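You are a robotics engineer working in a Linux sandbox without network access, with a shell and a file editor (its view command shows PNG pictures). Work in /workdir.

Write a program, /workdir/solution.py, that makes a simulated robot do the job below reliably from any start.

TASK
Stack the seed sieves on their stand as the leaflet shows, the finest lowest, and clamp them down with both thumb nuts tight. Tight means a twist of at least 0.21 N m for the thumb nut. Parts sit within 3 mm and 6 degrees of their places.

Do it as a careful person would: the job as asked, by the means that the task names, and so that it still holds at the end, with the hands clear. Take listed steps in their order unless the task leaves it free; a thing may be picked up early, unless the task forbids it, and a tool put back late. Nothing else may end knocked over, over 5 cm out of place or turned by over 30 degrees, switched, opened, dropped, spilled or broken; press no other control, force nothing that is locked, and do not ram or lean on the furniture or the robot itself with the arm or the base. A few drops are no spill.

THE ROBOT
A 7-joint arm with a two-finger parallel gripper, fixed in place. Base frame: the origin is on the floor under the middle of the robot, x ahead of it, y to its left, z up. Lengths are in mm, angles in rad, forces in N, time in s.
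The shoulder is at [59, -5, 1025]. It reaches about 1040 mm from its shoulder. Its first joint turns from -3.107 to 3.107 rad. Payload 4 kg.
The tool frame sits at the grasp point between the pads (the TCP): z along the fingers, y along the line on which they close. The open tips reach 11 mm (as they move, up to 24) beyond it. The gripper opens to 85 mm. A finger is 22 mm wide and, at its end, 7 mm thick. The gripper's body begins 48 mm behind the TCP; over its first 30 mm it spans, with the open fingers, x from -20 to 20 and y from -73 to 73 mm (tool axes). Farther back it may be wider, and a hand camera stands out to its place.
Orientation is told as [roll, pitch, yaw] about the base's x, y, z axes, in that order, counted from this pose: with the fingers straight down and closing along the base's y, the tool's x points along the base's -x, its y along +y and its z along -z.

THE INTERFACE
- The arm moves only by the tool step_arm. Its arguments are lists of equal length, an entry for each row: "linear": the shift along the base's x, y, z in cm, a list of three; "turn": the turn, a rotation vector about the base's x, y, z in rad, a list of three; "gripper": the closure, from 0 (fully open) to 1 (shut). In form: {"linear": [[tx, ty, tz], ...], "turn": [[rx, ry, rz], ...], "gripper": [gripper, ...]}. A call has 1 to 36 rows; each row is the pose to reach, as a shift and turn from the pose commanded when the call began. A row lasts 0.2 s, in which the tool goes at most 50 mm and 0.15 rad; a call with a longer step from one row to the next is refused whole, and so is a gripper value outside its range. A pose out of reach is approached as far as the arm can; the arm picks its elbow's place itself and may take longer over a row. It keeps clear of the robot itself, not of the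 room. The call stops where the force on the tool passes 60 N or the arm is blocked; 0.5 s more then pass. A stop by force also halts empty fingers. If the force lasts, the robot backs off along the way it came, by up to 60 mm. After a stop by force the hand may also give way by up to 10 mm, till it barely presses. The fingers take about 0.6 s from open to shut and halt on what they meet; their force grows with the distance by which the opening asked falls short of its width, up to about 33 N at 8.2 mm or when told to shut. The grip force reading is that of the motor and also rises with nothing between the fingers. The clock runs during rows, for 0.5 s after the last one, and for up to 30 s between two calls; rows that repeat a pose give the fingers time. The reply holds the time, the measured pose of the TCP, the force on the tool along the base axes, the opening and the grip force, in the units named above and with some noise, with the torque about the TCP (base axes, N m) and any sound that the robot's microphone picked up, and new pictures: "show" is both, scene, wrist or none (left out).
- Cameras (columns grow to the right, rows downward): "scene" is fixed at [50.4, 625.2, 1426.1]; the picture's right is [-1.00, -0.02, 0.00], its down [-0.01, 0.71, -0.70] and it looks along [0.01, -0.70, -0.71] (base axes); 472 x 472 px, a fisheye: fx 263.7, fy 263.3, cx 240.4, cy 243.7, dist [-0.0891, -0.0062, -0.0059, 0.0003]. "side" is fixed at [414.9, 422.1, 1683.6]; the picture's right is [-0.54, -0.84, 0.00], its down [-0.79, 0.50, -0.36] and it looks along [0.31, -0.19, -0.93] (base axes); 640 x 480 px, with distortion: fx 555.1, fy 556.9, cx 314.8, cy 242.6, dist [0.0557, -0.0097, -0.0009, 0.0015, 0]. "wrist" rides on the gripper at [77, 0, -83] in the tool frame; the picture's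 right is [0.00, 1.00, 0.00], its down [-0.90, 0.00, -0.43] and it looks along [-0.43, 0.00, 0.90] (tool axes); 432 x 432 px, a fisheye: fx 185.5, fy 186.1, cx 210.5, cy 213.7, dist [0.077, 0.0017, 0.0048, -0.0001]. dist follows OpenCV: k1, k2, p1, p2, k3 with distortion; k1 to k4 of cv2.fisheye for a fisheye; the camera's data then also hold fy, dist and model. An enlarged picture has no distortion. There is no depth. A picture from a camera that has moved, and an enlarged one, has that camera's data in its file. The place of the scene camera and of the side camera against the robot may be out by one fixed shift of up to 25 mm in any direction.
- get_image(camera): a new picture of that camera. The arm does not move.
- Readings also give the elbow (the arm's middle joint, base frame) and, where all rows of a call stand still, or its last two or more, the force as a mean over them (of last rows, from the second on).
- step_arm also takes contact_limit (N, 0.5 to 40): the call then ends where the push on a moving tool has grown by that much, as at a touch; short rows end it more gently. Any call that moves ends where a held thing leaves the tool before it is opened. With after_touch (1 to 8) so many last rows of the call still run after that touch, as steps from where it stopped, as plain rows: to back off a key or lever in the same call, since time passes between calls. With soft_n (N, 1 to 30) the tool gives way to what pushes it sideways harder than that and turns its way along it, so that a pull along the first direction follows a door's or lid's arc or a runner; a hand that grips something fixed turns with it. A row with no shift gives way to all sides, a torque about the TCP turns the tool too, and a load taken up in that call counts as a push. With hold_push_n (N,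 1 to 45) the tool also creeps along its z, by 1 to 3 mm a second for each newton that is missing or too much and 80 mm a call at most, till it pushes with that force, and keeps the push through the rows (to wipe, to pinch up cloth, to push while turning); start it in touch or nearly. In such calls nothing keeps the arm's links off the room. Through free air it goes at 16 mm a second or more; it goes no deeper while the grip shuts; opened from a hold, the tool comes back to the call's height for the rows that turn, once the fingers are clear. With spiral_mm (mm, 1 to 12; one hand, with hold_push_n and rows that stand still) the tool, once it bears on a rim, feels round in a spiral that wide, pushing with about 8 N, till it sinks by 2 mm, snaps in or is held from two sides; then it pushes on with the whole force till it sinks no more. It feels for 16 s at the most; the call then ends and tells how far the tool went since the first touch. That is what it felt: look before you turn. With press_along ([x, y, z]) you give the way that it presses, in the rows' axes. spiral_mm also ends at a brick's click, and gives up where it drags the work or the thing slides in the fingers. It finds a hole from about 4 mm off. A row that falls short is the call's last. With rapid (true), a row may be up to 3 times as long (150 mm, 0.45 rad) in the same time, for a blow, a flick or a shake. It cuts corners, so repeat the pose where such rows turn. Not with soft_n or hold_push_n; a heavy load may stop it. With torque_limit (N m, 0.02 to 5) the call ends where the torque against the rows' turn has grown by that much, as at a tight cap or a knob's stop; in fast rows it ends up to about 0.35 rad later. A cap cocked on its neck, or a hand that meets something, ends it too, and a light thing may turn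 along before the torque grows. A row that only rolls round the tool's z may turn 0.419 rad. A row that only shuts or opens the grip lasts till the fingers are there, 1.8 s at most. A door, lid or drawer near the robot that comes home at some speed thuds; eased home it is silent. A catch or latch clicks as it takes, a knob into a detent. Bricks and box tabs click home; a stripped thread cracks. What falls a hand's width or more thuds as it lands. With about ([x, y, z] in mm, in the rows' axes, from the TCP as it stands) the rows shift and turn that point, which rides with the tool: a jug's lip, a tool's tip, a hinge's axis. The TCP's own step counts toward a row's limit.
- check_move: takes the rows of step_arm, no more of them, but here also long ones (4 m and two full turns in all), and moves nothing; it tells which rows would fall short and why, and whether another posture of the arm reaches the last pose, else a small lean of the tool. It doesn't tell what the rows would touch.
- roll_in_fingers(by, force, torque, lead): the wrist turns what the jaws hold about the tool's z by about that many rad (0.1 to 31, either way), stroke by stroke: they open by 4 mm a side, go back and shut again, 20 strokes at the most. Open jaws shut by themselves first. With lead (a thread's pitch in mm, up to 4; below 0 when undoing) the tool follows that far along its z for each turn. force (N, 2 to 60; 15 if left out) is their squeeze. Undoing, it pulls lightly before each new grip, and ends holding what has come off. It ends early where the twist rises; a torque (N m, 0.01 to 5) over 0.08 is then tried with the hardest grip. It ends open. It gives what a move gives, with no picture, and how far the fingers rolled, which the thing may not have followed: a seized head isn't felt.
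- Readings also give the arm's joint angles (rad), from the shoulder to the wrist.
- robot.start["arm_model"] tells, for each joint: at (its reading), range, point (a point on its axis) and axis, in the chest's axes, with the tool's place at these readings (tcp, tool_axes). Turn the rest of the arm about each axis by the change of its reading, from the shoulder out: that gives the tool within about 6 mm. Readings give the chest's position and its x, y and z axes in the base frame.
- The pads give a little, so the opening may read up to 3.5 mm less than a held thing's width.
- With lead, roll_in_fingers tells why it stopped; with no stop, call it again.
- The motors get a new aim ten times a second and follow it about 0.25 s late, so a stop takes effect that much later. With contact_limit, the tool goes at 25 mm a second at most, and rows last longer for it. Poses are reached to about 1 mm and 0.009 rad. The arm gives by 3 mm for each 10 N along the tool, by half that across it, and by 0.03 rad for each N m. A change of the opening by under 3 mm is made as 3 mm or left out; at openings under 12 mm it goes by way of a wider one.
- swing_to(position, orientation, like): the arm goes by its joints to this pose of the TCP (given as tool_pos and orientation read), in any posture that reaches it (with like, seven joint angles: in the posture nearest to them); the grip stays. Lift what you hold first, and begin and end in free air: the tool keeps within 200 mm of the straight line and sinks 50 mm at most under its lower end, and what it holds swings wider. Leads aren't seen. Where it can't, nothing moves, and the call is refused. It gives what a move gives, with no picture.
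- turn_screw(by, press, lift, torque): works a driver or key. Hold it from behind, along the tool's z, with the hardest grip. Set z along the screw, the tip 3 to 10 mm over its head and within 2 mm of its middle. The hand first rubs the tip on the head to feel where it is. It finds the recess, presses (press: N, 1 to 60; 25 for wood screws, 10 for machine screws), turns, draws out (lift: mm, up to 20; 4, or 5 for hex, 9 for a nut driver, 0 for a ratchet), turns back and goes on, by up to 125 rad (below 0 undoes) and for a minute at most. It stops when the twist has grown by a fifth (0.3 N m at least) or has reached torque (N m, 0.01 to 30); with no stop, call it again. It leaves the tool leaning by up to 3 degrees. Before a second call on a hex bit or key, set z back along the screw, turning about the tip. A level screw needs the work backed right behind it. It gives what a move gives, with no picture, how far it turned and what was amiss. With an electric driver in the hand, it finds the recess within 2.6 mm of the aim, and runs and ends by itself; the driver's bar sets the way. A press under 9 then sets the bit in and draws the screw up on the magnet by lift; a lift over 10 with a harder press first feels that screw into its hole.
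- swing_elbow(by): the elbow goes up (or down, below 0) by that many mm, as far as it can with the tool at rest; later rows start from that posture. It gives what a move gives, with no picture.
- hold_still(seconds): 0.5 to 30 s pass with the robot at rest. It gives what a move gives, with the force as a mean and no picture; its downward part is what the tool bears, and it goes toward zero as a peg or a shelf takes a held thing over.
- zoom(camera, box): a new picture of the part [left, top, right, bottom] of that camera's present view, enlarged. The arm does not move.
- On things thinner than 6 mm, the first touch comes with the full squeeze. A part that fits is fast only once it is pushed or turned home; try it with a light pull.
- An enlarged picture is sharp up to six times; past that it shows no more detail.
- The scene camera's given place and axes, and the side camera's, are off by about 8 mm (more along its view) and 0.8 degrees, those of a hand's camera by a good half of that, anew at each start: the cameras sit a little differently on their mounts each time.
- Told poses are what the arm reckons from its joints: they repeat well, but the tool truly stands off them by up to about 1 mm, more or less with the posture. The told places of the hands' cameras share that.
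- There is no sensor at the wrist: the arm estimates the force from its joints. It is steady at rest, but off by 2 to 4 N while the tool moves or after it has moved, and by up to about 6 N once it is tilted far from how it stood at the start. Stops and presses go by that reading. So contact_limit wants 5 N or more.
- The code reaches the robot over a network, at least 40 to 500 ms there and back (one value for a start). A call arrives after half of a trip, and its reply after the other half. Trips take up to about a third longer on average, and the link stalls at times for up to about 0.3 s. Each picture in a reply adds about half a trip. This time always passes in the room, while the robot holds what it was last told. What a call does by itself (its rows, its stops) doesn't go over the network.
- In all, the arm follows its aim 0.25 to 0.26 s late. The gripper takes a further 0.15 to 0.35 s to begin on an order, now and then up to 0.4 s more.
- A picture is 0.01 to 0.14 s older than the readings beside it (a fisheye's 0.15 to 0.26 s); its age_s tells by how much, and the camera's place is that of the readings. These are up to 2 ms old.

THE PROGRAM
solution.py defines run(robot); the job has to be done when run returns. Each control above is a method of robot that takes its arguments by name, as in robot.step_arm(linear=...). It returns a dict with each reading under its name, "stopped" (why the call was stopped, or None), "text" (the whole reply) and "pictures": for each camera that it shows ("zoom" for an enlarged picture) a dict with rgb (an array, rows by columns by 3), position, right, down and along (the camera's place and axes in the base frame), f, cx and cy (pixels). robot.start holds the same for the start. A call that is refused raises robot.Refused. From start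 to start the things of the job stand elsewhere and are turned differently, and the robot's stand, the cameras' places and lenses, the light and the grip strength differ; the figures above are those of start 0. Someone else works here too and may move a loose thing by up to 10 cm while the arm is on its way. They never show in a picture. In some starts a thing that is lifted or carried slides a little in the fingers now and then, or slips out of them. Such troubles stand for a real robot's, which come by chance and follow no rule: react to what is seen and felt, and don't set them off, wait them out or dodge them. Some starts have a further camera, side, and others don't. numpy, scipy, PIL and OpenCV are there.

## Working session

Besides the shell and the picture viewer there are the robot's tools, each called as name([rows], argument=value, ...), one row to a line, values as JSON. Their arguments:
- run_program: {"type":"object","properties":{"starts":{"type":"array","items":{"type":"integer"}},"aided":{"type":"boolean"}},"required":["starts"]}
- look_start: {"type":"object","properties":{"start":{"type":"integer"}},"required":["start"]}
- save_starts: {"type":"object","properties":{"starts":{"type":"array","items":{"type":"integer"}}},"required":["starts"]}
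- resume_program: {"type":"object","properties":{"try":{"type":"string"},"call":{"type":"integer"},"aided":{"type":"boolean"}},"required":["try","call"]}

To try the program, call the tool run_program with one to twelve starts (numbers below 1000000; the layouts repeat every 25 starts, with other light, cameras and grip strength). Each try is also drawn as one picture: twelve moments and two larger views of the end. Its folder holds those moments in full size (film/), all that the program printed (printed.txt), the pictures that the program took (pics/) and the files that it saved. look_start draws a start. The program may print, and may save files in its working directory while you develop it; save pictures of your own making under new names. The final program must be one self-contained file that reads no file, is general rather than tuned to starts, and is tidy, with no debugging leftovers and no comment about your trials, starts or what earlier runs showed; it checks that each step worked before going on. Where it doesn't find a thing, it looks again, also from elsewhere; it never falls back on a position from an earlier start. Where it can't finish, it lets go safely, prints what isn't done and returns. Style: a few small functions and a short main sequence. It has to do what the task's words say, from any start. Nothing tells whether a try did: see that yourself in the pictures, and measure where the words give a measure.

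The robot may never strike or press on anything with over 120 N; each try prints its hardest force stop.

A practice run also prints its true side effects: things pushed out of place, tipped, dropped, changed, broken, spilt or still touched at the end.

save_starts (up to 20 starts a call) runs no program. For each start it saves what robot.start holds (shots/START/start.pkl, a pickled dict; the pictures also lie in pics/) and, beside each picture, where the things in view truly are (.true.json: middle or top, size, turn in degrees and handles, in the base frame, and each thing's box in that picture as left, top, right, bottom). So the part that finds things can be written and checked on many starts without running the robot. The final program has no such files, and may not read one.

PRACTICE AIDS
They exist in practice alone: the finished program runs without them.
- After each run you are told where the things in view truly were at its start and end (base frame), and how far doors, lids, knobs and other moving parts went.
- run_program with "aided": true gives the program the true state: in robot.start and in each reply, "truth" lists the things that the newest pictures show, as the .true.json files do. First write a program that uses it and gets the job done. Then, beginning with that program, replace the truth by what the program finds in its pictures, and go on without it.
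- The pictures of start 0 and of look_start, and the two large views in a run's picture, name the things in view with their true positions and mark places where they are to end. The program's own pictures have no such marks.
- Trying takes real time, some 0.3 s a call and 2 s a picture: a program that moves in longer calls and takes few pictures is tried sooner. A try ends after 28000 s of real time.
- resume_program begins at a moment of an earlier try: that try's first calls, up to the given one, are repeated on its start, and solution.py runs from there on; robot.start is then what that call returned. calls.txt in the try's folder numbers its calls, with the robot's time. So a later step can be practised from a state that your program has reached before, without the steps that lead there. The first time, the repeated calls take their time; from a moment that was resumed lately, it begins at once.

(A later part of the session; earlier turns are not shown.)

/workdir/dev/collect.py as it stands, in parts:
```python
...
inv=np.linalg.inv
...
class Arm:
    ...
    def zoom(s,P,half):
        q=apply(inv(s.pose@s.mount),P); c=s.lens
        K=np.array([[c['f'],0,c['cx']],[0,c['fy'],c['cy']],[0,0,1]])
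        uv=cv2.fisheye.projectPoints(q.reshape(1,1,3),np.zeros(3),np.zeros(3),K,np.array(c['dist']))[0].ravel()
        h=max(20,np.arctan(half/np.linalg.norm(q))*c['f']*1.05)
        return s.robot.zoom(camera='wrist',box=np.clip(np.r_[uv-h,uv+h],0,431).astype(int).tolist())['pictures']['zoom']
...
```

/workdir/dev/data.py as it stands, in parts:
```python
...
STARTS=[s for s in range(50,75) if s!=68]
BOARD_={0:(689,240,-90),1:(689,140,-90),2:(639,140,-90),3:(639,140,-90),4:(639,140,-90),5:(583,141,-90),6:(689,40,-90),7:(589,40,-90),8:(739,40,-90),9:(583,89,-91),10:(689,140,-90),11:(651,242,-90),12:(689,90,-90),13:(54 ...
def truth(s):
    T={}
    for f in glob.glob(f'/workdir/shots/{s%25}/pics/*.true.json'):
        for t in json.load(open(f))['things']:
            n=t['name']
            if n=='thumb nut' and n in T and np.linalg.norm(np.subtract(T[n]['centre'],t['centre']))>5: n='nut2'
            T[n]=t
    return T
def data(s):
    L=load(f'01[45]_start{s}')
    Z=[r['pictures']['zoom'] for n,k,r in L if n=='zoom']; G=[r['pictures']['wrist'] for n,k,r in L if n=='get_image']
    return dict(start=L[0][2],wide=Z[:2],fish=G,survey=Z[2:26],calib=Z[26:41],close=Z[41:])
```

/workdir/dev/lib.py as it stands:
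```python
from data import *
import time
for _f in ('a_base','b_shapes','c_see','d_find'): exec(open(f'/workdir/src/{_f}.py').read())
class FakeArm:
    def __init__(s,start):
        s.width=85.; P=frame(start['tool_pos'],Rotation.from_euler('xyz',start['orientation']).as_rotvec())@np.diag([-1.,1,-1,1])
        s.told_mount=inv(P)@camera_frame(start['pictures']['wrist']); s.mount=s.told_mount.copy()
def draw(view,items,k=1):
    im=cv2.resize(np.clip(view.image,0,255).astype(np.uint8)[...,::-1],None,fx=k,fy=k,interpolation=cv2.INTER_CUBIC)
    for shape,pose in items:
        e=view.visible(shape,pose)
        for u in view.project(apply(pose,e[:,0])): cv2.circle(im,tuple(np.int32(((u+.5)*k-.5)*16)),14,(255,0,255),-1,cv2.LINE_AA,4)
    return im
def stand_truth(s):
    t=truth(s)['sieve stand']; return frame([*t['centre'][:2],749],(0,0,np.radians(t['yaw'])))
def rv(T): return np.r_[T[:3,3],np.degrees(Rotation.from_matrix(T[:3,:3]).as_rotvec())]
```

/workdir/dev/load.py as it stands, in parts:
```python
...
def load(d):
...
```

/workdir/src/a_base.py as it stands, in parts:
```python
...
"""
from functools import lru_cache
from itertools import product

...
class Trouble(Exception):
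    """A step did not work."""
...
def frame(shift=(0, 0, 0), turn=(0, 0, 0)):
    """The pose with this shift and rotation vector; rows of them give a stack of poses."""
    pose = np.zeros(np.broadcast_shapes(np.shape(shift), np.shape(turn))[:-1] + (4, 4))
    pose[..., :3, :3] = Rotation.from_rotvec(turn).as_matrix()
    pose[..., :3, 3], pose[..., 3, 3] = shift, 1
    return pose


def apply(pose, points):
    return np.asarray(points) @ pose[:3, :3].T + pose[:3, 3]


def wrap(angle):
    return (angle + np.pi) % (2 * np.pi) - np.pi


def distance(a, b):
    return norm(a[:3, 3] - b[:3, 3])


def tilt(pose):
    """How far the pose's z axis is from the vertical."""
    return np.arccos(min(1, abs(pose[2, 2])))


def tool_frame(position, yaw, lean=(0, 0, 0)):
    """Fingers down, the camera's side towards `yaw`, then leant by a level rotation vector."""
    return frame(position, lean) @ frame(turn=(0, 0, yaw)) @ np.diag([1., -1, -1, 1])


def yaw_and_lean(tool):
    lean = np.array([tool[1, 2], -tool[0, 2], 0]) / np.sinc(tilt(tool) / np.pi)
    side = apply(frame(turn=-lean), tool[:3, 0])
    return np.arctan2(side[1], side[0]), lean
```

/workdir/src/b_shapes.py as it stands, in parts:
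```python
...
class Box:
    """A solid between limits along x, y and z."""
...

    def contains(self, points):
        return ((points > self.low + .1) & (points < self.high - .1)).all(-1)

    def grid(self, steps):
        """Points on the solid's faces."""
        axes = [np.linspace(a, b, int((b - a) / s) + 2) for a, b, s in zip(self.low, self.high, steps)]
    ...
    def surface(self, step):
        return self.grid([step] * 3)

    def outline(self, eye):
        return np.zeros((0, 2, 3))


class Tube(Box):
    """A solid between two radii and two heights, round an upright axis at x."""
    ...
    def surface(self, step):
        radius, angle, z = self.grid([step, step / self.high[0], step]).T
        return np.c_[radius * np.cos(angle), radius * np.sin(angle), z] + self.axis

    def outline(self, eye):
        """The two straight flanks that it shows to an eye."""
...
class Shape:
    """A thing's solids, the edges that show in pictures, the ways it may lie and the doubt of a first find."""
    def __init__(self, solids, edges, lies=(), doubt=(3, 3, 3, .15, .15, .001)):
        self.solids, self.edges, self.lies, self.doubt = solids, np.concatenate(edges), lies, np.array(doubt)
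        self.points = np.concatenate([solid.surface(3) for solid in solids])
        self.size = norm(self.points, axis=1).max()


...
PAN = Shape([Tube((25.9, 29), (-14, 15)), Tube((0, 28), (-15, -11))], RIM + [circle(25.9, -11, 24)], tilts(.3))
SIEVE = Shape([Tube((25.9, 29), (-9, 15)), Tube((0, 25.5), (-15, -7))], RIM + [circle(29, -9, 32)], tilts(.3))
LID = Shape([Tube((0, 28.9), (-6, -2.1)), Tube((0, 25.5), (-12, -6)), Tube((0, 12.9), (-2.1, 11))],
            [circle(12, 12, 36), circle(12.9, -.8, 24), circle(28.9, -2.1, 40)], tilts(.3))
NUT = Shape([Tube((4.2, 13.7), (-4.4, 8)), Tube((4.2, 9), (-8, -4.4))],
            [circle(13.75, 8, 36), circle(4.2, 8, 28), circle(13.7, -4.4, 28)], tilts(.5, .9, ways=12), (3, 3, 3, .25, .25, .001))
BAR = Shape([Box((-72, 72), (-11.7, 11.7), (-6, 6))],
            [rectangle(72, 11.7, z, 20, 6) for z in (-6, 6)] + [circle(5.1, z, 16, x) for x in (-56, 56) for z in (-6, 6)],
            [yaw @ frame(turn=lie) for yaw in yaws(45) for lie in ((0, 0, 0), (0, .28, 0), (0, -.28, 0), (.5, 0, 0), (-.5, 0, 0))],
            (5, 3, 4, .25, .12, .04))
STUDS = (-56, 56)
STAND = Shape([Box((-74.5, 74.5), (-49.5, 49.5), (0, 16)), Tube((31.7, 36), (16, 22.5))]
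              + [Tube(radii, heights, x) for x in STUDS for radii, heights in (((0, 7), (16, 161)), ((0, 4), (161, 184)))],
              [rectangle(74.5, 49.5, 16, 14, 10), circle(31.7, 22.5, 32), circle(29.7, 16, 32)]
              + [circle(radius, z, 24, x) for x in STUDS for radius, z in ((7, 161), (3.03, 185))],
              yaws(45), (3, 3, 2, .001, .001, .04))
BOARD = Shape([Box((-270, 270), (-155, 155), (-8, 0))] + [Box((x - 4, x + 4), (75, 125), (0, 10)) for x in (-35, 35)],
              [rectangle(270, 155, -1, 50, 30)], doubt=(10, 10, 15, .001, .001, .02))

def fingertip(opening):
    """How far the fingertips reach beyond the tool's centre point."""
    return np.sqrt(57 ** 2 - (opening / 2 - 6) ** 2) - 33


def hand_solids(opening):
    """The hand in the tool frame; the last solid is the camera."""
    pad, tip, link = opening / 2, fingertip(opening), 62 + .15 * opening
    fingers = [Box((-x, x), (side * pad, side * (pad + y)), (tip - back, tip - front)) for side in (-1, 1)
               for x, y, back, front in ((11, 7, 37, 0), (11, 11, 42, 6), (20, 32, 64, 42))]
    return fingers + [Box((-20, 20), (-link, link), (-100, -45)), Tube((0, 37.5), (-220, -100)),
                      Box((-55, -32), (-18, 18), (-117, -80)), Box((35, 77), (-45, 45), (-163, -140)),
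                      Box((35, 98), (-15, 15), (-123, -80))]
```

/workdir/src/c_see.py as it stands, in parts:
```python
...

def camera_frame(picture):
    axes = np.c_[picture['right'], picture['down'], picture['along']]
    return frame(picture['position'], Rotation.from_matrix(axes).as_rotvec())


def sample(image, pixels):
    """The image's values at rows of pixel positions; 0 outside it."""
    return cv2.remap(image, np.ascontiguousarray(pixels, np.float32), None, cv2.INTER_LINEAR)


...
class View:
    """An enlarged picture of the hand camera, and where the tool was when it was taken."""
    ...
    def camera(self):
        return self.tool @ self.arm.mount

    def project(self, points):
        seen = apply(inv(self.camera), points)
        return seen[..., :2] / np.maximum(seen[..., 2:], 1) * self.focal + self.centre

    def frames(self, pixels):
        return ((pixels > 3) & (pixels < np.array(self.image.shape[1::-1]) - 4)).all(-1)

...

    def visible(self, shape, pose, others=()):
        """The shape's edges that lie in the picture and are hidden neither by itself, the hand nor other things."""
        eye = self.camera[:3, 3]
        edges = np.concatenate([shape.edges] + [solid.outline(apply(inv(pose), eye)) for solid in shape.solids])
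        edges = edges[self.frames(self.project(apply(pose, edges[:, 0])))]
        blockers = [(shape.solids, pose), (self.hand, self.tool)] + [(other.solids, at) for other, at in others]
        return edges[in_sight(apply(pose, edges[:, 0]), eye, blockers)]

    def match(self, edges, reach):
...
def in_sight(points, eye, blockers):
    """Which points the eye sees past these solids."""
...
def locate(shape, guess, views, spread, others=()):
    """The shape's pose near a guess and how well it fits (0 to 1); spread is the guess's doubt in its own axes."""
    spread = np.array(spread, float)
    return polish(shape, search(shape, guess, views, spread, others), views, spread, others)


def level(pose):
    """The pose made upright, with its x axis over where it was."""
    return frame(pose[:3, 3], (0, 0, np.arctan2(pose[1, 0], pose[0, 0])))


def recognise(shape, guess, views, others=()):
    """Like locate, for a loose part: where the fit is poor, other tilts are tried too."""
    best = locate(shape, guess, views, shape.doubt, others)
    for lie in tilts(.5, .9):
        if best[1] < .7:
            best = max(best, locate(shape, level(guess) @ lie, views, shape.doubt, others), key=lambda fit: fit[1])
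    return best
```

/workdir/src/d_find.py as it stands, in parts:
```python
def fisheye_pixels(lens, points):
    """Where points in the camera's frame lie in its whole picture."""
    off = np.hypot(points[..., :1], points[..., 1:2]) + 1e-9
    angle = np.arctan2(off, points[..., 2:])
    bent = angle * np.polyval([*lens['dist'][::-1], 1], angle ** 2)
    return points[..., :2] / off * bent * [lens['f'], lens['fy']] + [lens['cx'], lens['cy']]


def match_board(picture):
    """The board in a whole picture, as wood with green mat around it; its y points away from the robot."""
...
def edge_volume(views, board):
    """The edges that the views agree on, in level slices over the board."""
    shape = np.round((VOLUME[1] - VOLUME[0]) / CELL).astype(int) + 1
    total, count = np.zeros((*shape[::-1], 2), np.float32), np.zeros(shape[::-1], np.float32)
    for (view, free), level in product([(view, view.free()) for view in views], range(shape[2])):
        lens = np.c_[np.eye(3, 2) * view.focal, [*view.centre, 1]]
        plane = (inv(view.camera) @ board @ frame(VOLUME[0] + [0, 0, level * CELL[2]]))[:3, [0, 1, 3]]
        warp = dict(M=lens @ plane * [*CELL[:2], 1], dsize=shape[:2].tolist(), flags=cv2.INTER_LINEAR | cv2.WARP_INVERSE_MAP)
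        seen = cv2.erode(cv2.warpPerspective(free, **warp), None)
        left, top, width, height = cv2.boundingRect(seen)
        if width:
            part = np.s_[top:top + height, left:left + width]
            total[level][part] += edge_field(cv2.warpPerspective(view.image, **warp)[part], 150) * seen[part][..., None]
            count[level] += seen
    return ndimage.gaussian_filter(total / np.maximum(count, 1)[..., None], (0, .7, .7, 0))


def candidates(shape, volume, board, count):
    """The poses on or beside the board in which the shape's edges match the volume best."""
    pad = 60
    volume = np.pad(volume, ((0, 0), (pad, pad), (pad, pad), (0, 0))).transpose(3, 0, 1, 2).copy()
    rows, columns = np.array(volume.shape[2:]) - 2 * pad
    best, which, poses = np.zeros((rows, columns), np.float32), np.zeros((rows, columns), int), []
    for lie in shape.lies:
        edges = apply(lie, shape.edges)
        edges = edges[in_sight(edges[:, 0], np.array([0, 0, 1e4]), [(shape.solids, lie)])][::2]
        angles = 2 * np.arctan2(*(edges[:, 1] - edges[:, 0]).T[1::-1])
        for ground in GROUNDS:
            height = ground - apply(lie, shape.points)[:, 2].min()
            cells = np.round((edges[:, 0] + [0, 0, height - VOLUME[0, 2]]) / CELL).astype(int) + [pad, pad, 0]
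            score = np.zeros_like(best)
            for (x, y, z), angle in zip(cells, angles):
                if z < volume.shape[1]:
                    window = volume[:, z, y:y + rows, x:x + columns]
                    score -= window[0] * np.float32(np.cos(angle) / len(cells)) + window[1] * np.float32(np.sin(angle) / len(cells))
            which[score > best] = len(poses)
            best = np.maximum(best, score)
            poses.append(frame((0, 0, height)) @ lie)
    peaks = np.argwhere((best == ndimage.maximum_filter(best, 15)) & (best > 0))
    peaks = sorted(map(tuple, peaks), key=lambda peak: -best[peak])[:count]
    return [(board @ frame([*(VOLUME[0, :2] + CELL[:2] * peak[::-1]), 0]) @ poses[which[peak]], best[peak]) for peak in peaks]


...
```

```bash
cd /workdir/src; python - <<'E'
import re
s=open('a_base.py').read()
s=s.replace("from functools import lru_cache\n","")
s=s.replace('''def wrap(angle):''','''def raised(pose, height):
    return frame((0, 0, height)) @ pose


def wrap(angle):''')
s=s.replace('''def tool_frame(position''','''def heading(pose):
    """The direction of the pose's x axis, seen from above."""
    return np.arctan2(pose[1, 0], pose[0, 0])


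def level(pose):
    """The pose made upright, with its x axis over where it was."""
    return frame(pose[:3, 3], (0, 0, heading(pose)))


def tool_frame(position''')
s=s.replace("frame(turn=(0, 0, yaw)) @ np.diag([1., -1, -1, 1])","frame(turn=(0, 0, yaw)) @ frame(turn=(np.pi, 0, 0))")
s=s.replace('''    side = apply(frame(turn=-lean), tool[:3, 0])
    return np.arctan2(side[1], side[0]), lean''','''    return heading(frame(turn=-lean) @ tool), lean''')
open('a_base.py','w').write(s)

s=open('b_shapes.py').read()
s=s.replace('''    def contains(self, points):
        return ((points > self.low + .1) & (points < self.high - .1)).all(-1)
''','''    def excess(self, points):
        """How far the points lie beyond each pair of limits; below 0 between them."""
        return np.maximum(self.low - points, points - self.high)

    def contains(self, points):
        return (self.excess(points) < -.1).all(-1)

    def gap(self, points):
        return norm(np.maximum(self.excess(points), 0), axis=-1).min()
''')
s=s.replace('''    def contains(self, points):
        x, y, z = np.moveaxis(points - self.axis, -1, 0)
        radius = np.hypot(x, y)
        return (radius >= self.low[0]) & (radius < self.high[0] - .1) & (z > self.low[2] + .1) & (z < self.high[2] - .1)
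''','''    def excess(self, points):
        x, y, z = np.moveaxis(points - self.axis, -1, 0)
        return super().excess(np.stack([np.hypot(x, y), 0 * z, z], -1))
''')
s=s.replace("Tube((0, 37.5), (-220, -100)),","Tube((0, 37.5), (-170, -100)), Tube((0, 47), (-310, -170)),")
s=s.replace('''

def fingertip(opening):''','''AROUND_BOARD = Shape([Box((-330, 330), (-230, 240), (-9, -8)), Box((-400, -285), (60, 300), (-8, 60))]
                     + [Box((-300, 300), (222 + .27 * z, 223 + .27 * z), (z, z + 20)) for z in range(0, 240, 20)], [])


def fingertip(opening):''')
s=s.replace("self.solids, self.edges, self.lies, self.doubt = solids, np.concatenate(edges), lies, np.array(doubt)",
 "self.solids, self.lies, self.doubt = solids, lies, np.array(doubt)\n        self.edges = np.concatenate([np.zeros((0, 2, 3))] + edges)")
open('b_shapes.py','w').write(s)

s=open('c_see.py').read()
s=s.replace('''    def visible(self, shape, pose, others=()):
        """The shape's edges that lie in the picture and are hidden neither by itself, the hand nor other things."""
        eye = self.camera[:3, 3]
        edges = np.concatenate([shape.edges] + [solid.outline(apply(inv(pose), eye)) for solid in shape.solids])
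        edges = edges[self.frames(self.project(apply(pose, edges[:, 0])))]
        blockers = [(shape.solids, pose), (self.hand, self.tool)] + [(other.solids, at) for other, at in others]
        return edges[in_sight(apply(pose, edges[:, 0]), eye, blockers)]
''','''    def sees(self, points, things):
        """Which points lie in the picture and are hidden neither by the hand nor by these things."""
        seen = self.frames(self.project(points))
        blockers = [(self.hand, self.tool)] + [(shape.solids, pose) for shape, pose in things]
        seen[seen] = in_sight(points[seen], self.camera[:3, 3], blockers)
        return seen

    def visible(self, shape, pose, others):
        """The edges of the shape that show."""
        eye = apply(inv(pose), self.camera[:3, 3])
        edges = np.concatenate([shape.edges] + [solid.outline(eye) for solid in shape.solids])
        return edges[self.sees(apply(pose, edges[:, 0]), [(shape, pose), *others])]
''')
s=s.replace('''def level(pose):
    """The pose made upright, with its x axis over where it was."""
    return frame(pose[:3, 3], (0, 0, np.arctan2(pose[1, 0], pose[0, 0])))


''','')
s=s.replace('''def recognise(shape, guess, views, others=()):''','''def recognise(shape, guess, views, others, good):''').replace("if best[1] < .7:","if best[1] < good:")
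s=s.rstrip()+'''


def colour(shape, pose, views, others):
    """The name of the colour of a thing's main solid."""
    points = apply(pose, shape.solids[0].surface(5))
    seen = np.concatenate([sample(view.image, view.project(points)[None])[0][view.sees(points, [(shape, pose), *others])]
                           for view in views])
    seen = seen[seen.min(1) < 235] + 1
    shares = np.median(seen / seen.sum(1, keepdims=True), axis=0) if len(seen) else COLOURS['grey']
    return min(COLOURS, key=lambda name: norm(np.subtract(shares, COLOURS[name])))


'''
s=s.replace('''def camera_frame(picture):''','''COLOURS = {'grey': (.34, .33, .32), 'blue': (.19, .31, .5), 'green': (.23, .48, .28), 'yellow': (.47, .38, .14), 'red': (.62, .21, .17)}


def camera_frame(picture):''')
open('c_see.py','w').write(s)

s=open('d_find.py').read()
i=s.index('MAT = ')
s='''# ---------------------------------------------------------------- searching

VOLUME = np.array([(-330., -230, -9), (330, 240, 48)])  # the space searched, in the board's frame
CELL = np.array([1.5, 1.5, 3])
GROUNDS = (-8, 0, 10)  # heights of the mat, the board and its strips


'''+s[:i]
s=s.replace("for (view, free), level in product","for (view, free), layer in product").replace("[0, 0, level * CELL[2]]","[0, 0, layer * CELL[2]]").replace("total[level]","total[layer]").replace("count[level]","count[layer]")
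s=s.replace("poses.append(frame((0, 0, height)) @ lie)","poses.append(raised(lie, height))")
s=s.replace("return [(board @ frame([*(VOLUME[0, :2] + CELL[:2] * peak[::-1]), 0]) @ poses[which[peak]], best[peak]) for peak in peaks]","return [board @ frame([*(VOLUME[0, :2] + CELL[:2] * peak[::-1]), 0]) @ poses[which[peak]] for peak in peaks]")
open('d_find.py','w').write(s)
E
cat > e_arm.py <<'E'
# ---------------------------------------------------------------- the arm

UPPER_ARM, FOREARM, WRIST = 421, 314, 309.5
FULL_OPENING = 85


class Arm:
    """The arm with its gripper and camera."""

    def __init__(self, robot):
        start = robot.start
        self.robot, self.opening, self.lens = robot, FULL_OPENING, start['pictures']['wrist']
        self.shoulder = start['chest position'] + np.multiply(start['arm_model']['point'][0], [1, 1, 0]) @ start['chest axes']
        self.read(start)
        self.mount = self.told_mount = inv(self.pose) @ camera_frame(self.lens)

    def read(self, reply):
        turn = Rotation.from_euler('xyz', reply['orientation']).as_rotvec()
        self.pose = frame(reply['tool_pos'], turn) @ frame(turn=(0, np.pi, 0))
        self.width, self.roll = reply['grip_width'], reply['joint angles'][6]

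    def do(self, control, **arguments):
        """Call one of the robot's controls; gives the reason if it was stopped."""
        try:
            reply = control(**arguments)
        except self.robot.Refused as why:
            raise Trouble(why)
        self.read(reply)
        return reply['stopped']

    def bearing(self, pose):
        x, y, _ = pose[:3, 3] - self.shoulder
        return np.arctan2(y, x)

    def twist(self, tool):
        """About how far the last joint is from its middle at this pose."""
        return abs(wrap(heading(tool) - self.bearing(tool)))

    def reaches(self, tool, spare=2):
        """Whether the arm, elbow up, is long enough for the pose and its wrist bends far enough."""
        x, y, z = apply(tool, [0, 0, -WRIST]) - self.shoulder
        out, span = np.hypot(x, y), norm([x, y, z]) + spare
        if span >= UPPER_ARM + FOREARM:
            return False
        droop = np.arccos(min(1, (FOREARM ** 2 + span ** 2 - UPPER_ARM ** 2) / (2 * FOREARM * span)))
        forearm = np.array([x, y, out * np.tan(np.arctan2(z, out) - droop)])
        return forearm @ tool[:3, 2] > np.cos(2) * norm(forearm)

    def near(self, tool, spare=3):
        """The pose, drawn towards the shoulder until it is within reach."""
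        inward = frame([-np.cos(self.bearing(tool)), -np.sin(self.bearing(tool)), 0])
        for _ in range(400):
            if self.reaches(tool, spare):
                break
            tool = inward @ tool
        return tool

    def follow(self, goal, rows=1, **options):
        """Go straight to a pose, the wrist turning the way that keeps it in range; gives the reason if it was stopped."""
        (yaw, lean), (end_yaw, end_lean) = yaw_and_lean(self.pose), yaw_and_lean(goal)
        start, shift, turn = self.pose[:3, 3], goal[:3, 3] - self.pose[:3, 3], wrap(end_yaw - yaw)
        roll = self.roll + turn - wrap(self.bearing(goal) - self.bearing(self.pose))
        turn += wrap(roll) - roll
        rows = int(max(rows, 1 + norm(shift) / 40, 1 + (abs(turn) + norm(end_lean - lean)) / .13))
        path = [tool_frame(start + t * shift, yaw + t * turn, lean + t * (end_lean - lean)) for t in np.linspace(0, 1, rows + 1)]
        for poses in np.array_split(path[1:] + [goal], 1 + rows // 22):
            turns = Rotation.from_matrix(poses[:, :3, :3] @ self.pose[:3, :3].T).as_rotvec()
            stopped = self.do(self.robot.step_arm, linear=((poses - self.pose)[:, :3, 3] / 10).tolist(), turn=turns.tolist(),
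                              gripper=[1 - self.opening / FULL_OPENING] * len(poses), **options)
            if stopped:
                return stopped

    def move(self, goal, **options):
        stopped = self.follow(goal, **options)
        if stopped or distance(self.pose, goal) > 5:
            raise Trouble(stopped or 'the arm fell short')

    def descend(self, goal):
        """Move slowly, and stop at a touch."""
        self.move(goal, contact_limit=10)

    def settle(self, goal):
        for _ in range(4):
            if distance(self.pose, goal) > .3:
                self.move(goal)

    def grip(self, opening):
        self.opening = min(opening, FULL_OPENING)
        self.do(self.robot.step_arm, linear=[[0, 0, 0]] * 2, turn=[[0, 0, 0]] * 2, gripper=[1 - self.opening / FULL_OPENING] * 2)

    def holds(self):
        return self.opening == 0 and self.width > 8

    def face(self, bearing):
        """Swing up high to a bearing, into the plain posture with the elbow up."""
        self.move(raised(self.pose, max(0, self.shoulder[2] + 100 - self.pose[2, 3])))
        position = self.shoulder + [450 * np.cos(bearing), 450 * np.sin(bearing), 100]
        self.do(self.robot.swing_to, position=position.tolist(), orientation=[0, 0, float(wrap(bearing - np.pi))],
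                like=[float(wrap(bearing)), .3, 0, 1.4, 0, 1.4, 0])

    def aim(self, eye, lean):
        """Bring the camera to a point, with the fingers leant away from the robot."""
        bearing = self.bearing(frame(eye))
        tool = tool_frame(eye, bearing, (lean * np.sin(bearing), -lean * np.cos(bearing), 0))
        self.move(self.near(tool @ frame(-self.mount[:3, 3])))

    def picture(self):
        return self.robot.get_image(camera='wrist')['pictures']['wrist']

    def look(self, pose, radius):
        """An enlarged view of what lies within a radius of a pose."""
        seen = apply(inv(self.pose @ self.mount), pose[:3, 3])
        half, last = max(20, np.arctan(radius / norm(seen)) * self.lens['f']), len(self.lens['rgb']) - 1
        middle = fisheye_pixels(self.lens, seen).clip(0, last)
        box = np.r_[middle - half, middle + half].clip(0, last).astype(int).tolist()
        return View(self.robot.zoom(camera='wrist', box=box)['pictures']['zoom'], self)


E
cat > f_parts.py <<'E'
# ---------------------------------------------------------------- the parts

def holds(width, height, offsets=(0,), rolls=(0,)):
    """Ways to hold a part at this height, as a cost and the tool's pose in the part's frame."""
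    return [(np.abs([offset, rise, pitch, roll]) @ [.04, .6, 10, 15],
             frame((offset, 0, height + rise), (0, pitch, 0)) @ frame(turn=(np.pi + roll, 0, 0)) @ frame((0, 0, 6 - fingertip(width))))
            for offset, rise, pitch, roll in product(offsets, (0, 2), np.linspace(-.6, .6, 13), rolls)]


def spins(count):
    return [frame(turn=(0, 0, 2 * np.pi * i / count)) for i in range(count)]


class Kind:
    """How a part is handled: its width, the ways to hold it, the turns that leave it alike, and how deep it enters its seat."""

    def __init__(self, shape, width, holds, spins, entry):
        self.shape, self.width, self.holds, self.spins, self.entry = shape, width, holds, spins, entry


PANS = Kind(PAN, 58, holds(58, 8), spins(36), 7)
SIEVES = Kind(SIEVE, 58, holds(58, 8), spins(36), 6)
LIDS = Kind(LID, 26, holds(26, 6.5), spins(36), 6)
BARS = Kind(BAR, 24, holds(24, 3, (0, -15, 15, -30, 30, -45, 45), np.linspace(-.6, .6, 9)), spins(2), 24)
NUTS = Kind(NUT, 27.5, holds(27.5, 1.6), spins(36), 4.5)
NUT_TRAVEL = 7.5  # from sitting loose on its stud to bearing on the bar


class Part:
    """A loose part, and where its middle belongs in the stand's frame."""

    def __init__(self, name, kind, colour, height, x=0):
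        self.name, self.kind, self.shape, self.colour = name, kind, kind.shape, colour
        self.seat, self.pose, self.seated, self.done = frame((x, 0, height)), None, False, False


def leaflet():
    """The parts in the order in which they go on, the finest sieve lowest."""
    sieves = [Part(f'{colour} sieve', SIEVES, colour, 55 + 24 * i) for i, colour in enumerate(('blue', 'green', 'yellow', 'red'))]
    nuts = [Part(f'{which} thumb nut', NUTS, 'yellow', 181 + NUT_TRAVEL, x) for which, x in zip(('first', 'second'), STUDS)]
    return [Part('catch pan', PANS, 'grey', 31), *sieves, Part('lid', LIDS, 'grey', 148), Part('clamp bar', BARS, 'grey', 167), *nuts]


E
cat > g_job.py <<'E'
# ---------------------------------------------------------------- the bench

FOUND = .6  # the share of a thing's edges that must show
CRUISE = 205  # what is carried stays this high over the board
STAND_MARKS = np.array([(STUDS[0], 0, 185), (STUDS[1], 0, 185), (0, 0, 20)])


class Bench:
    """Where the things are, and the ways to find that out."""

    def __init__(self, arm):
        self.arm, self.parts, self.random = arm, leaflet(), np.random.default_rng(0)
        self.board = self.stand = self.load = self.held = None

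    def things(self, but=None):
        """The shapes and poses of the stand and the parts, as far as they are known."""
        parts = [part for part in self.parts if part is not but and part is not self.load and part.pose is not None]
        things = [(part.shape, self.stand @ part.seat if part.seated else part.pose) for part in parts]
        if self.load and self.load is not but:
            things.append((self.load.shape, self.arm.pose @ self.held))
        return things if but is STAND else things + [(STAND, self.stand)]

    def above(self, tool):
        """The pose over this one at which the fingers and their load clear everything."""
        points = np.r_[[[0, 0, 25]], apply(self.held, self.load.shape.points)] if self.load else [[0, 0, 25]]
        return self.arm.near(raised(tool, self.board[2, 3] + CRUISE - apply(tool, points)[:, 2].min()))

    def rise(self):
        self.arm.move(self.above(self.arm.pose))

    def travel(self, tool):
        if self.arm.pose[2, 3] < self.above(self.arm.pose)[2, 3] - 5:
            self.rise()
        self.arm.move(self.above(tool))

    def find_board(self):
        """Look round until two pictures agree on the board."""
        arm = self.arm
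        for bearing in arm.bearing(match_board(arm.lens)[0]) + np.array([0, .7, -.7, 1.4, -1.4, 2.1, -2.1]):
            arm.face(bearing)
            finds = []
            for side in (-70, 70):
                arm.aim(apply(frame(arm.shoulder, (0, 0, bearing)), [570, side, 230]), .35)
                finds.append(match_board(arm.picture()))
            (other, score), (self.board, _) = sorted(finds, key=lambda find: find[1])
            if score > .3 and distance(other, self.board) < 50:
                return
        raise Trouble('the board is not in sight')

    def overview(self):
        """Views of the whole board from four points, which differ a little each time."""
        views = []
        for x, y in (-120, -100), (120, -100), (120, 40), (-120, 40):
            self.arm.aim(apply(self.board, [x, y, 400] + self.random.uniform(-25, 25, 3)), .15)
            views += [self.arm.look(self.board @ frame(tile), 142) for tile in product((-195, 0, 195), (-100, 100), [0])]
        return views

    def scan(self, views):
        self.board = level(locate(BOARD, self.board, views, BOARD.doubt)[0])
        return edge_volume(views, self.board)

    def find_stand(self, views, volume):
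        guesses = candidates(STAND, volume, self.board, 3) + [self.stand] * (self.stand is not None)
        stand, fit = max((locate(STAND, guess, views, STAND.doubt) for guess in guesses), key=lambda found: found[1])
        if fit < .35:
            raise Trouble('the stand is not in sight')
        reverse = self.stand is not None and stand[:, 0] @ self.stand[:, 0] < 0
        self.stand = level(stand) @ frame(turn=(0, 0, np.pi * reverse))

    def find_parts(self, views, volume):
        """Give each loose part the best fit of its shape and colour."""
        loose, guesses = [part for part in self.parts if not part.seated and part is not self.load], {}
        for part in loose:
            part.pose = None
        for part in sorted(loose, key=lambda part: (part.kind is not LIDS, -part.kind.width // 50, -part.shape.size)):
            shape, others, best = SIEVE if part.kind is PANS else part.shape, self.things(), FOUND
            if shape not in guesses:
                guesses[shape] = candidates(shape, volume, self.board, 30)
            free = [guess for guess in guesses[shape] if not any(covers(*other, guess) for other in others)]
            for guess in [self.stand @ part.seat] * part.handled + free[:10]:
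                close = [view for view in views if view.frames(view.project(guess[:3, 3]))]
                if best < .75 and close and colour(shape, guess, close, others) == part.colour:
                    pose, fit = recognise(shape, guess, close, others, .7)
                    if fit > best:
                        part.pose, best = pose, fit

    def stand_views(self):
        return [self.arm.look(self.stand @ frame(mark), radius) for mark, radius in zip(STAND_MARKS, (30, 30, 105))]

    def calibrate(self):
        """Find the camera's true place on the hand, from views of the stand in five poses."""
        arm, bearing, groups = self.arm, self.arm.bearing(self.stand), []
        turns = sorted(wrap(heading(self.stand) - bearing + np.pi / 4 * np.arange(1, 8, 2)), key=abs)[:3]
        tools = [tool_frame(apply(self.stand, [0, 0, 240]), bearing + turn) for turn in sorted(turns)]
        tools += [tool_frame(apply(self.stand, [0, 0, 150]), bearing + turns[0], (lean * np.cos(bearing), lean * np.sin(bearing), 0))
                  @ frame((0, 0, -130)) for lean in (-.45, .45)]
        for tool in tools:
            arm.move(arm.near(tool))
            groups.append(self.stand_views())

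        def poses(x):
            return arm.told_mount @ frame(x[:3], x[3:6]), self.stand @ frame(x[6:9], (0, 0, x[9]))

        def misses(x):
            mount, stand = poses(x)
            return np.r_[np.ravel([apply(views[0].tool @ mount @ pose, STAND_MARKS) - apply(stand, STAND_MARKS)
                                   for views, pose in zip(groups, seen)]), x[:3] / 20, x[3:6] / .05]

        for spread in (6, 1):
            seen = [inv(views[0].camera) @ locate(STAND, self.stand, views, spread * np.array([1, 1, 1, .004, .004, .007]))[0]
                    for views in groups]
            fit = least_squares(misses, np.zeros(10), loss='soft_l1', f_scale=.5, x_scale='jac')
            arm.mount, self.stand = poses(fit.x)
        if np.percentile(np.abs(fit.fun), 75) > 1:
            arm.mount = arm.told_mount
            raise Trouble('the views of the stand do not agree')

    def survey(self):
        """Find the stand and all loose parts anew; the first time, the camera is calibrated too."""
        views = self.overview()
        volume = self.scan(views)
        self.find_stand(views, volume)
        if self.arm.mount is self.arm.told_mount:
            self.calibrate()
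            volume = self.scan(views)
        self.board[2, 3] = self.stand[2, 3]
        self.find_parts(views, volume)

    def check_stand(self):
        stand, fit = locate(STAND, self.stand, self.stand_views(), (2, 2, .1, .001, .001, .02), self.things(STAND))
        if fit < .5:
            raise Trouble('the stand is not where it was')
        self.stand = level(stand)

    def inspect(self, part):
        """Measure a part's pose from two sides, and note whether it is in its place."""
        if part.pose is None:
            raise Trouble('it is not in sight')
        views = []
        for turn in (-1, 1):
            self.travel(tool_frame(part.pose[:3, 3], self.arm.bearing(part.pose) + turn))
            views.append(self.arm.look(part.pose, part.shape.size + 20))
        part.pose, fit = recognise(part.shape, part.pose, views, self.things(part), .78)
        if fit < FOUND or colour(part.shape, part.pose, views, self.things(part)) != part.colour:
            raise Trouble('it is not where it was')
        part.seated = distance(part.pose, self.stand @ part.seat) < 2.5 and tilt(part.pose) < .09

    def inspect_load(self):
        """Measure how the part sits in the fingers."""
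        if not self.arm.holds():
            raise Trouble('it is not in the fingers')
        shape, pose = self.load.shape, self.arm.pose @ self.held
        view = self.arm.look(pose, shape.size + 15)
        pose, fit = locate(shape, pose, [view], (3, .5, 3, .02, .1, .01), self.things(self.load))
        if fit < FOUND:
            raise Trouble('it sits badly in the fingers')
        self.held = inv(view.tool) @ pose


def covers(shape, pose, other):
    """Whether the other pose's middle lies in or right beside a thing."""
    points = apply(pose, shape.points) - other[:3, 3]
    return norm(points[:, :2], axis=1).min() < 8


E
cat > h_work.py <<'E'
# ---------------------------------------------------------------- the work

TRIES = 8
TIGHT = (.25, .33)  # N m: the twist that counts as tight, and a last pull beyond it


def crowding(tool, solids, obstacles):
    """A cost that grows steeply as the hand's solids come near any of these sets of points."""
    obstacles = [apply(inv(tool), points) for points in obstacles]
    return sum((4 / max(.1, min(solid.gap(points) for solid in solids))) ** 2 for points in obstacles)


class Job(Bench):
    """The handling of the parts."""

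    def choose(self, options, part, spare, limit):
        """The cheapest of these (cost, tool pose, note) that is in reach and has room on its way down, or None."""
        arm, width = self.arm, part.kind.width
        solids = hand_solids(width)[:6] + hand_solids(width + spare)
        options = [(cost + 2 * tilt(tool) + 6 * abs(tool[2, 1]) + .3 * arm.twist(tool), tool, note) for cost, tool, note in options
                   if tool[2, 2] < -np.cos(.7) and arm.twist(tool) < 2.3 and arm.reaches(tool)]
        things = self.things(part) + [(BOARD, self.board), (AROUND_BOARD, self.board)]
        world, best, choice = [apply(pose, shape.points) for shape, pose in things], np.inf, None
        for cost, tool, note in sorted(options, key=lambda option: option[0]):
            if cost > best:
                break
            offsets = [points - tool[:3, 3] for points in world]
            close = [points[np.hypot(x, y) < 100 + 1.5 * z] for points, (x, y, z) in zip(world, map(np.transpose, offsets))]
            close, way = [points for points in close if len(points)], self.above(tool)[:3, 3] - tool[:3, 3]
            shares = (0, .15, .3, .5, .75) if norm(way[:2]) > 3 else (0,)
            squeeze = max(crowding(frame(share * way) @ tool, solids, close) for share in shares)
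            if squeeze < limit and cost + squeeze < best:
                best, choice = cost + squeeze, (tool, note)
        return choice

    def pick(self, part):
        arm, kind = self.arm, part.kind
        choice = self.choose([(cost, part.pose @ spin @ hold, hold) for spin, (cost, hold) in product(kind.spins, kind.holds)], part, 18, 12)
        if not choice:
            raise Trouble('the hand cannot get at it')
        tool, hold = choice
        arm.grip(kind.width + 18)
        self.travel(tool)
        arm.descend(frame((arm.pose - tool)[:3, 3] * .2) @ tool)
        pose, fit = locate(part.shape, part.pose, [arm.look(part.pose, part.shape.size + 15)], (1, 1, 1, .03, .03, .01), self.things(part))
        if fit < .5 or distance(pose, part.pose) > 5:
            raise Trouble('it is not where it was')
        arm.descend(tool)
        arm.grip(0)
        if abs(arm.width - kind.width) > 5:
            arm.grip(kind.width + 18)
            raise Trouble('the fingers did not take it')
        self.load, self.held, part.handled = part, frame(hold[:3, 3] * [0, 0, 0]) @ inv(hold), True
        self.rise()
        self.inspect_load()

    def release(self, spare):
        part = self.load
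        part.pose, self.load = self.arm.pose @ self.held, None
        self.arm.grip(part.kind.width + spare)
        self.rise()

    def spots(self, part):
        """Level poses on the board that are well clear of everything and easy to reach, with their costs."""
        points = np.concatenate([apply(pose, shape.points) for shape, pose in self.things(part) + [(BOARD, self.board)]])
        points, size = points[points[:, 2] > self.board[2, 3] + 3], part.shape.size
        spots = [self.board @ frame((x, y, -part.shape.points[:, 2].min()))
                 for x, y in product(np.linspace(size - 255, 255 - size, 15), np.linspace(size - 140, 60, 7))]
        rooms = [norm(points[:, :2] - spot[:2, 3], axis=1).min() - size for spot in spots]
        spots = [(100 / room + distance(spot, self.arm.pose) / 300, spot) for room, spot in zip(rooms, spots)
                 if room > 8 and self.arm.reaches(tool_frame(apply(spot, [0, 0, 100]), 0), 30)]
        return sorted(spots, key=lambda spot: spot[0])[:8]

    def park(self, part):
        """Set the part down on the board, to be taken afresh."""
        choice = self.choose([(cost + 10 * abs(slope), raised(spot @ spin @ frame(turn=(0, slope, 0)), 2 + part.shape.size * abs(slope)) @ inv(self.held), None)
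                              for (cost, spot), spin, slope in product(self.spots(part), spins(12), (0, -.2, .2, -.4, .4))], part, 12, 12)
        if not choice:
            raise Trouble('there is no room to put it down')
        self.travel(choice[0])
        self.arm.descend(frame((self.arm.pose - choice[0])[:3, 3] * .12) @ choice[0])
        self.arm.follow(raised(choice[0], -4), rows=20, contact_limit=6)
        self.release(12)

    def seat(self, part, spin):
        """Lower the part into its seat; where it stands on an edge, try a little to the side."""
        arm, clear = self.arm, part.kind.entry + 3
        self.check_stand()
        arm.descend(raised(self.stand @ part.seat @ spin @ inv(self.held), clear + 5))
        self.inspect_load()
        for nudge in (0, 0, 0), (1.2, 0, 0), (-1.2, 0, 0), (0, 1.2, 0), (0, -1.2, 0), (2.4, 0, 0), (-2.4, 0, 0):
            goal = self.stand @ part.seat @ spin @ frame(nudge)
            tool = goal @ inv(self.held)
            arm.settle(raised(tool, clear))
            arm.follow(raised(tool, -2), rows=20, contact_limit=6)
            self.inspect_load()
            if (arm.pose @ self.held - goal)[2, 3] < 2:
                return self.release(12)
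            arm.move(raised(arm.pose, clear))
        raise Trouble('it does not go into its seat')

    def put(self, part):
        """Put the part in its place if the hold allows it, else down on the board."""
        choice = self.choose([(0, self.stand @ part.seat @ spin @ inv(self.held), spin) for spin in part.kind.spins], part, 12, 2.5)
        if not choice:
            return self.park(part)
        self.travel(choice[0])
        self.seat(part, choice[1])

    def tighten(self, nut):
        arm = self.arm
        tool = tool_frame(apply(self.stand @ nut.seat, [0, 0, 18]), arm.bearing(nut.pose))
        arm.grip(nut.kind.width + 14)
        self.travel(tool)
        self.check_stand()
        tool[:3, 3] = apply(self.stand @ nut.seat, [0, 0, 18])
        arm.descend(tool)
        arm.settle(tool)
        for _ in range(6):
            stopped = arm.do(arm.robot.roll_in_fingers, by=20, force=15, torque=TIGHT[0], lead=1.25)
            if stopped:
                break
        if 'twist' not in str(stopped):
            raise Trouble(stopped or 'it does not come tight')
        arm.do(arm.robot.roll_in_fingers, by=1, force=15, torque=TIGHT[1], lead=1.25)
        nut.seat = raised(nut.seat, -NUT_TRAVEL)
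        nut.pose = self.stand @ nut.seat
        self.inspect(nut)
        if not nut.seated:
            raise Trouble('it is not down on the bar')

    def draw_stand_near(self):
        """Where the upright hand would not reach a stud, draw the stand a little closer by that post."""
        arm = self.arm
        for post in (self.stand @ frame((x, 0, 0), (0, 0, np.pi * (x < 0))) for x in STUDS):
            top = tool_frame(apply(post, [0, 0, 215]), 0)
            if arm.reaches(top):
                continue
            pull = arm.near(top, 15)[:3, 3] - top[:3, 3]
            pull = frame(pull * min(1, 45 / norm(pull)))
            tools = [post @ frame((0, 0, 130), (0, -lean, 0)) @ tool_frame((0, 0, 18), 0) for lean in np.arange(0, .6, .02)]
            tool = next((tool for tool in tools if arm.reaches(tool, 8)), tools[-1])
            arm.grip(34)
            self.travel(tool)
            arm.descend(tool)
            arm.grip(0)
            arm.follow(pull @ tool, rows=20)
            arm.grip(34)
            self.stand = frame((arm.pose - tool)[:3, 3] * [1, 1, 0]) @ self.stand
            self.rise()
            self.check_stand()

    def recover(self, part):
        """Get clear, find everything again and put down what is still in the fingers."""
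        if not self.arm.holds():
            self.load = None
            self.arm.grip(max(self.arm.width, self.arm.opening, 40))
        self.rise()
        self.survey()
        if self.load:
            self.park(part)

    def fit(self, part):
        """Bring a part to its place, starting afresh after any trouble."""
        lost = part.pose is None
        for _ in range(TRIES):
            try:
                if lost:
                    self.recover(part)
                lost = False
                if part.kind is BARS:
                    self.draw_stand_near()
                self.inspect(part)
                if part.seated:
                    if part.kind is NUTS:
                        self.tighten(part)
                    part.done = True
                    return
                self.pick(part)
                self.put(part)
            except Trouble as why:
                print(f'{part.name}: {why}')
                part.seated, lost = False, True
        raise Trouble(f'the {part.name} did not get to its place')


def run(robot):
    job = Job(Arm(robot))
    try:
        job.find_board()
        for part in job.parts:
            job.fit(part)
        print('The sieves are stacked and both thumb nuts are tight.')
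    except Trouble as why:
        print(f'Stopped: {why}. Not done:', ', '.join(part.name for part in job.parts if not part.done))
E
sed -i 's/self.seat, self.pose, self.seated, self.done = frame((x, 0, height)), None, False, False/self.seat, self.pose = frame((x, 0, height)), None\n        self.handled = self.seated = self.done = False/' f_parts.py
cd ../dev
sed -i "s/for _f in ('a_base','b_shapes','c_see','d_find'): exec(open(f'\/workdir\/src\/{_f}.py').read())/for _f in sorted(glob.glob('\/workdir\/src\/?_*.py')): exec(compile(open(_f).read(),_f,'exec'))/; s/e=view.visible(shape,pose)/e=view.visible(shape,pose,())/" lib.py
cat > p1.py <<'E'
from lib import *
cal=pickle.load(open('/workdir/dev/cal.pkl','rb'))
class R:
    def __init__(s,start): s.start=start
NAMES={'lid':['sieve lid'],'first thumb nut':['thumb nut','nut2'],'second thumb nut':['thumb nut','nut2']}
def one(s):
    D=data(s); arm=Arm(R(D['start'])); arm.width=85; job=Job(arm); V=[View(p,arm) for p in D['survey']]; T=truth(s)
    t=time.time()
    job.board=match_board(D['fish'][0])[0]
    vol=job.scan(V); job.find_stand(V,vol); e0=rv(inv(stand_truth(s))@job.stand)
    arm.mount,job.stand=cal[s]; vol=job.scan(V); dz=job.board[2,3]-job.stand[2,3]; job.board[2,3]=job.stand[2,3]; t1=time.time()-t
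    job.find_parts(V,vol)
    out=f'{s} t {t1:.0f} {time.time()-t:.0f} st {e0[:3].round(0)} {(e0[5]+90)%180-90:.1f} dz {dz:.1f} |'
    for p in job.parts:
        if p.pose is None: out+=f' {p.name} MISSING'; continue
        d,n=min((norm(p.pose[:3,3]-T[n]['centre']),n) for n in NAMES.get(p.name,[p.name]))
        out+=f" {d:.1f}/{np.degrees(tilt(p.pose))-T[n]['tilt']%180:.0f}"
    print(out,flush=True)
    return s,(job.board,job.stand,[p.pose for p in job.parts])
if __name__=='__main__':
    from multiprocessing import Pool
    cv2.setNumThreads(1)
    S=[int(a) for a in sys.argv[1:]] or STARTS
    r=dict(Pool(2).map(one,S,1))
    if len(S)>20: pickle.dump(r,open('/workdir/dev/p1.pkl','wb'))
E
export OMP_NUM_THREADS=1 OPENBLAS_NUM_THREADS=1; timeout 560 python p1.py 50 65 74 62
```

```text
50 t 11 25 st [-0.  0. -6.] 0.0 dz -1.3 | 1.2/0 1.0/0 1.0/4 1.7/2 1.2/0 1.0/1 0.9/0 1.5/1 1.0/0
65 t 11 36 st [-2.  1. -2.] 0.2 dz 0.2 | 1.0/1 1.4/1 1.8/2 2.3/2 1.1/1 2.2/1 1.8/1 1.7/1 second thumb nut MISSING
62 t 12 159 st [-1. -4. 17.] -1.6 dz 30.7 | 1.2/1 blue sieve MISSING 0.7/0 yellow sieve MISSING red sieve MISSING 0.7/1 clamp bar MISSING first thumb nut MISSING second thumb nut MISSINGmultiprocessing.pool.RemoteTraceback: 
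"""
Traceback (most recent call last):
  File "/workdir/dev/p1.py", line 10, in one
    vol=job.scan(V); job.find_stand(V,vol); e0=rv(inv(stand_truth(s))@job.stand)
                     ~~~~~~~~~~~~~~^^^^^^^
  File "/workdir/src/g_job.py", line 66, in find_stand
    raise Trouble('the stand is not in sight')
lib.Trouble: the stand is not in sight
"""

The above exception was the direct cause of the following exception:

Traceback (most recent call last):
  File "/workdir/dev/p1.py", line 24, in <module>
    r=dict(Pool(2).map(one,S,1))
           ~~~~~~~~~~~^^^^^^^^^
lib.Trouble: the stand is not in sight
```

```bash
cd /workdir/dev; cat c2.py; cat > p2.py <<'E'
from lib import *
cal=pickle.load(open('/workdir/dev/cal.pkl','rb'))
def one(s):
    D=data(s); arm=FakeArm(D['start']); V=[View(p,arm) for p in D['survey']]
    bx,by,ya=BOARD_[s%25]; B=frame((bx,by,749.5),(0,0,np.radians(ya)))
    out=f'{s}'
    for f in D['fish']:
        b,sc=match_board(f); out+=f' | {sc:.2f} {rv(inv(B)@b)[[0,1,2,5]].round(0)}'
        t=time.time(); p,q=locate(BOARD,b,V,BOARD.doubt); out+=f' -> {q:.2f} {rv(inv(B)@p)[[0,1,2,5]].round(0)} {time.time()-t:.0f}s'
    print(out,flush=True)
if __name__=='__main__':
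    from multiprocessing import Pool
    cv2.setNumThreads(1)
    Pool(2).map(one,STARTS,1)
E
export OMP_NUM_THREADS=1 OPENBLAS_NUM_THREADS=1; timeout 560 python p2.py
```

```text
from lib import *
for s in STARTS:
    D=data(s); bx,by,ya=BOARD_[s%25]; B=frame((bx,by,749),(0,0,np.radians(ya))); o=[]
    for p in [D['start']['pictures']['wrist']]+D['fish']:
        M,w=match_board(p); o.append((None if M is None else rv(inv(B)@M)[[0,1,2,5]].round(0).tolist(),round(float(w),2)))
    print(s,o)
50 | 0.64 [ 2.  3. -5.  0.] -> 1.00 [ 3.  1. -4. -0.] 0s | 0.69 [ 0.  3. -6.  0.] -> 1.00 [ 4.  1.  1. -0.] 0s
51 | 0.78 [-3.  1. 10.  0.] -> 0.99 [-3. -1. -3. -0.] 0s | 0.80 [-3. -3. 16. -0.] -> 0.98 [-5.  0.  8. -0.] 0s
53 | 0.85 [-5.  5.  4. -0.] -> 0.55 [  -8.  -13. -122.   -1.] 0s | 0.82 [-6.  3.  5. -1.] -> 0.87 [-4.  1. -7. -0.] 0s
52 | 0.92 [ 2.  3. -4. -0.] -> 1.00 [8. 3. 9. 0.] 0s | 0.85 [ 2.  4. -2. -0.] -> 1.00 [1. 2. 3. 0.] 0s
55 | 0.71 [-5. -1.  4.  0.] -> 0.00 [-24.  -8. -18.  -1.] 0s | 0.66 [-7. -0.  1.  1.] -> 0.00 [-35.  -8. -23.  -1.] 0s
54 | 0.84 [3. 3. 6. 0.] -> 0.97 [24.  6. 34.  1.] 0s | 0.78 [1. 4. 6. 1.] -> 1.00 [16.  5. 32.  1.] 0s
56 | 0.86 [-2. -9. -3.  0.] -> 1.00 [-11.  -9.   3.   0.] 0s | 0.84 [-3. -8. -4.  0.] -> 1.00 [-4. -7. 12.  0.] 0s
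57 | 0.79 [ 2.  7. -1. -1.] -> 0.94 [  4.  -1. -40.  -1.] 0s | 0.79 [ 0.  6.  1. -1.] -> 0.95 [  3.  -1. -40.  -1.] 0s
58 | 0.76 [4. 7. 7. 0.] -> 0.75 [ 6.  4. -5.  1.] 0s | 0.73 [-0.  8.  6.  0.] -> 0.81 [  3.   3. -14.   1.] 0s
59 | 0.48 [ 7.  4.  8. -0.] -> 0.79 [ 1.  4. 19.  1.] 0s | 0.44 [ 6.  4.  9. -0.] -> 0.67 [-16.   7.  42.   1.] 0s
60 | 0.68 [-4.  4. -0. -0.] -> 1.00 [11.  1. 30. -0.] 0s | 0.71 [-7.  2. -2. -0.] -> 1.00 [12.  2. 35. -0.] 0s
61 | 0.82 [-7.  1.  9. -0.] -> 0.97 [  0.  -2. -29.  -1.] 0s | 0.74 [-9.  2.  7.  0.] -> 0.95 [-17.  -2. -30.  -1.] 0s
62 | 0.82 [-1. -0.  9. -0.] -> 1.00 [-18.   3.  35.  -0.] 0s | 0.85 [-2.  0. 10. -0.] -> 1.00 [-20.   2.  24.  -0.] 0s
63 | 0.67 [ 3. -3. -6.  0.] -> 0.11 [ 33.   9. -46.   1.] 0s | 0.75 [ 1. -0. -3.  0.] -> 1.00 [-1. -2. -4.  0.] 0s
64 | 0.83 [ 2.  3. -5. -0.] -> 1.00 [ 7. -0. -1. -0.] 0s | 0.85 [-0.  3. -7. -0.] -> 1.00 [  0.  -1. -11.  -0.] 0s
65 | 0.62 [ 0.  4. -1.  0.] -> 0.97 [12.  3.  9.  0.] 0s | 0.69 [-2.  5. -1.  0.] -> 0.97 [13.  3.  8.  0.] 0s
66 | 0.51 [-3.  5. 12. -2.] -> 1.00 [-5.  1.  0.  0.] 0s | 0.76 [-6.  5.  6.  0.] -> 1.00 [-1.  0.  6. -0.] 0s
67 | 0.92 [-5. -2. -6.  0.] -> 0.00 [-12.  -4.  -6.   1.] 0s | 0.87 [-6.  1. -6.  0.] -> 0.00 [ 8.  0. 22.  1.] 0s
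69 | 0.72 [ 4. -3. 13.  0.] -> 1.00 [-1. -2.  8.  0.] 0s | 0.69 [ 1. -3. 14.  0.] -> 0.93 [-3. -3.  3.  0.] 0s
70 | 0.72 [-0.  1. -8. -0.] -> 1.00 [17.  2. 22. -0.] 0s | 0.70 [-3. -1. -5. -0.] -> 0.88 [12.  2. 24. -0.] 0s
71 | 0.86 [ 0. -5.  4.  0.] -> 0.35 [-5. -2.  0. -2.] 0s | 0.89 [-1. -6.  4.  0.] -> 0.34 [-6. -2. -2. -2.] 0s
72 | 0.66 [-3.  3. -4. -1.] -> 0.18 [-10.  10.  -8.   1.] 0s | 0.66 [-5.  5. -5. -1.] -> 0.11 [-12.  12.  -9.  -0.] 0s
73 | 0.83 [-4.  1.  9. -0.] -> 0.78 [ 11.  -6. -38.  -0.] 0s | 0.80 [-5.  0.  8.  0.] -> 0.82 [  9.  -6. -40.  -0.] 0s
74 | 0.59 [ 9.  5. 24. -1.] -> 0.63 [   1.  -37. -514.    0.] 0s | 0.44 [ 5. -1. 26.  1.] -> 0.53 [   0.  -31. -430.    0.] 0s
```

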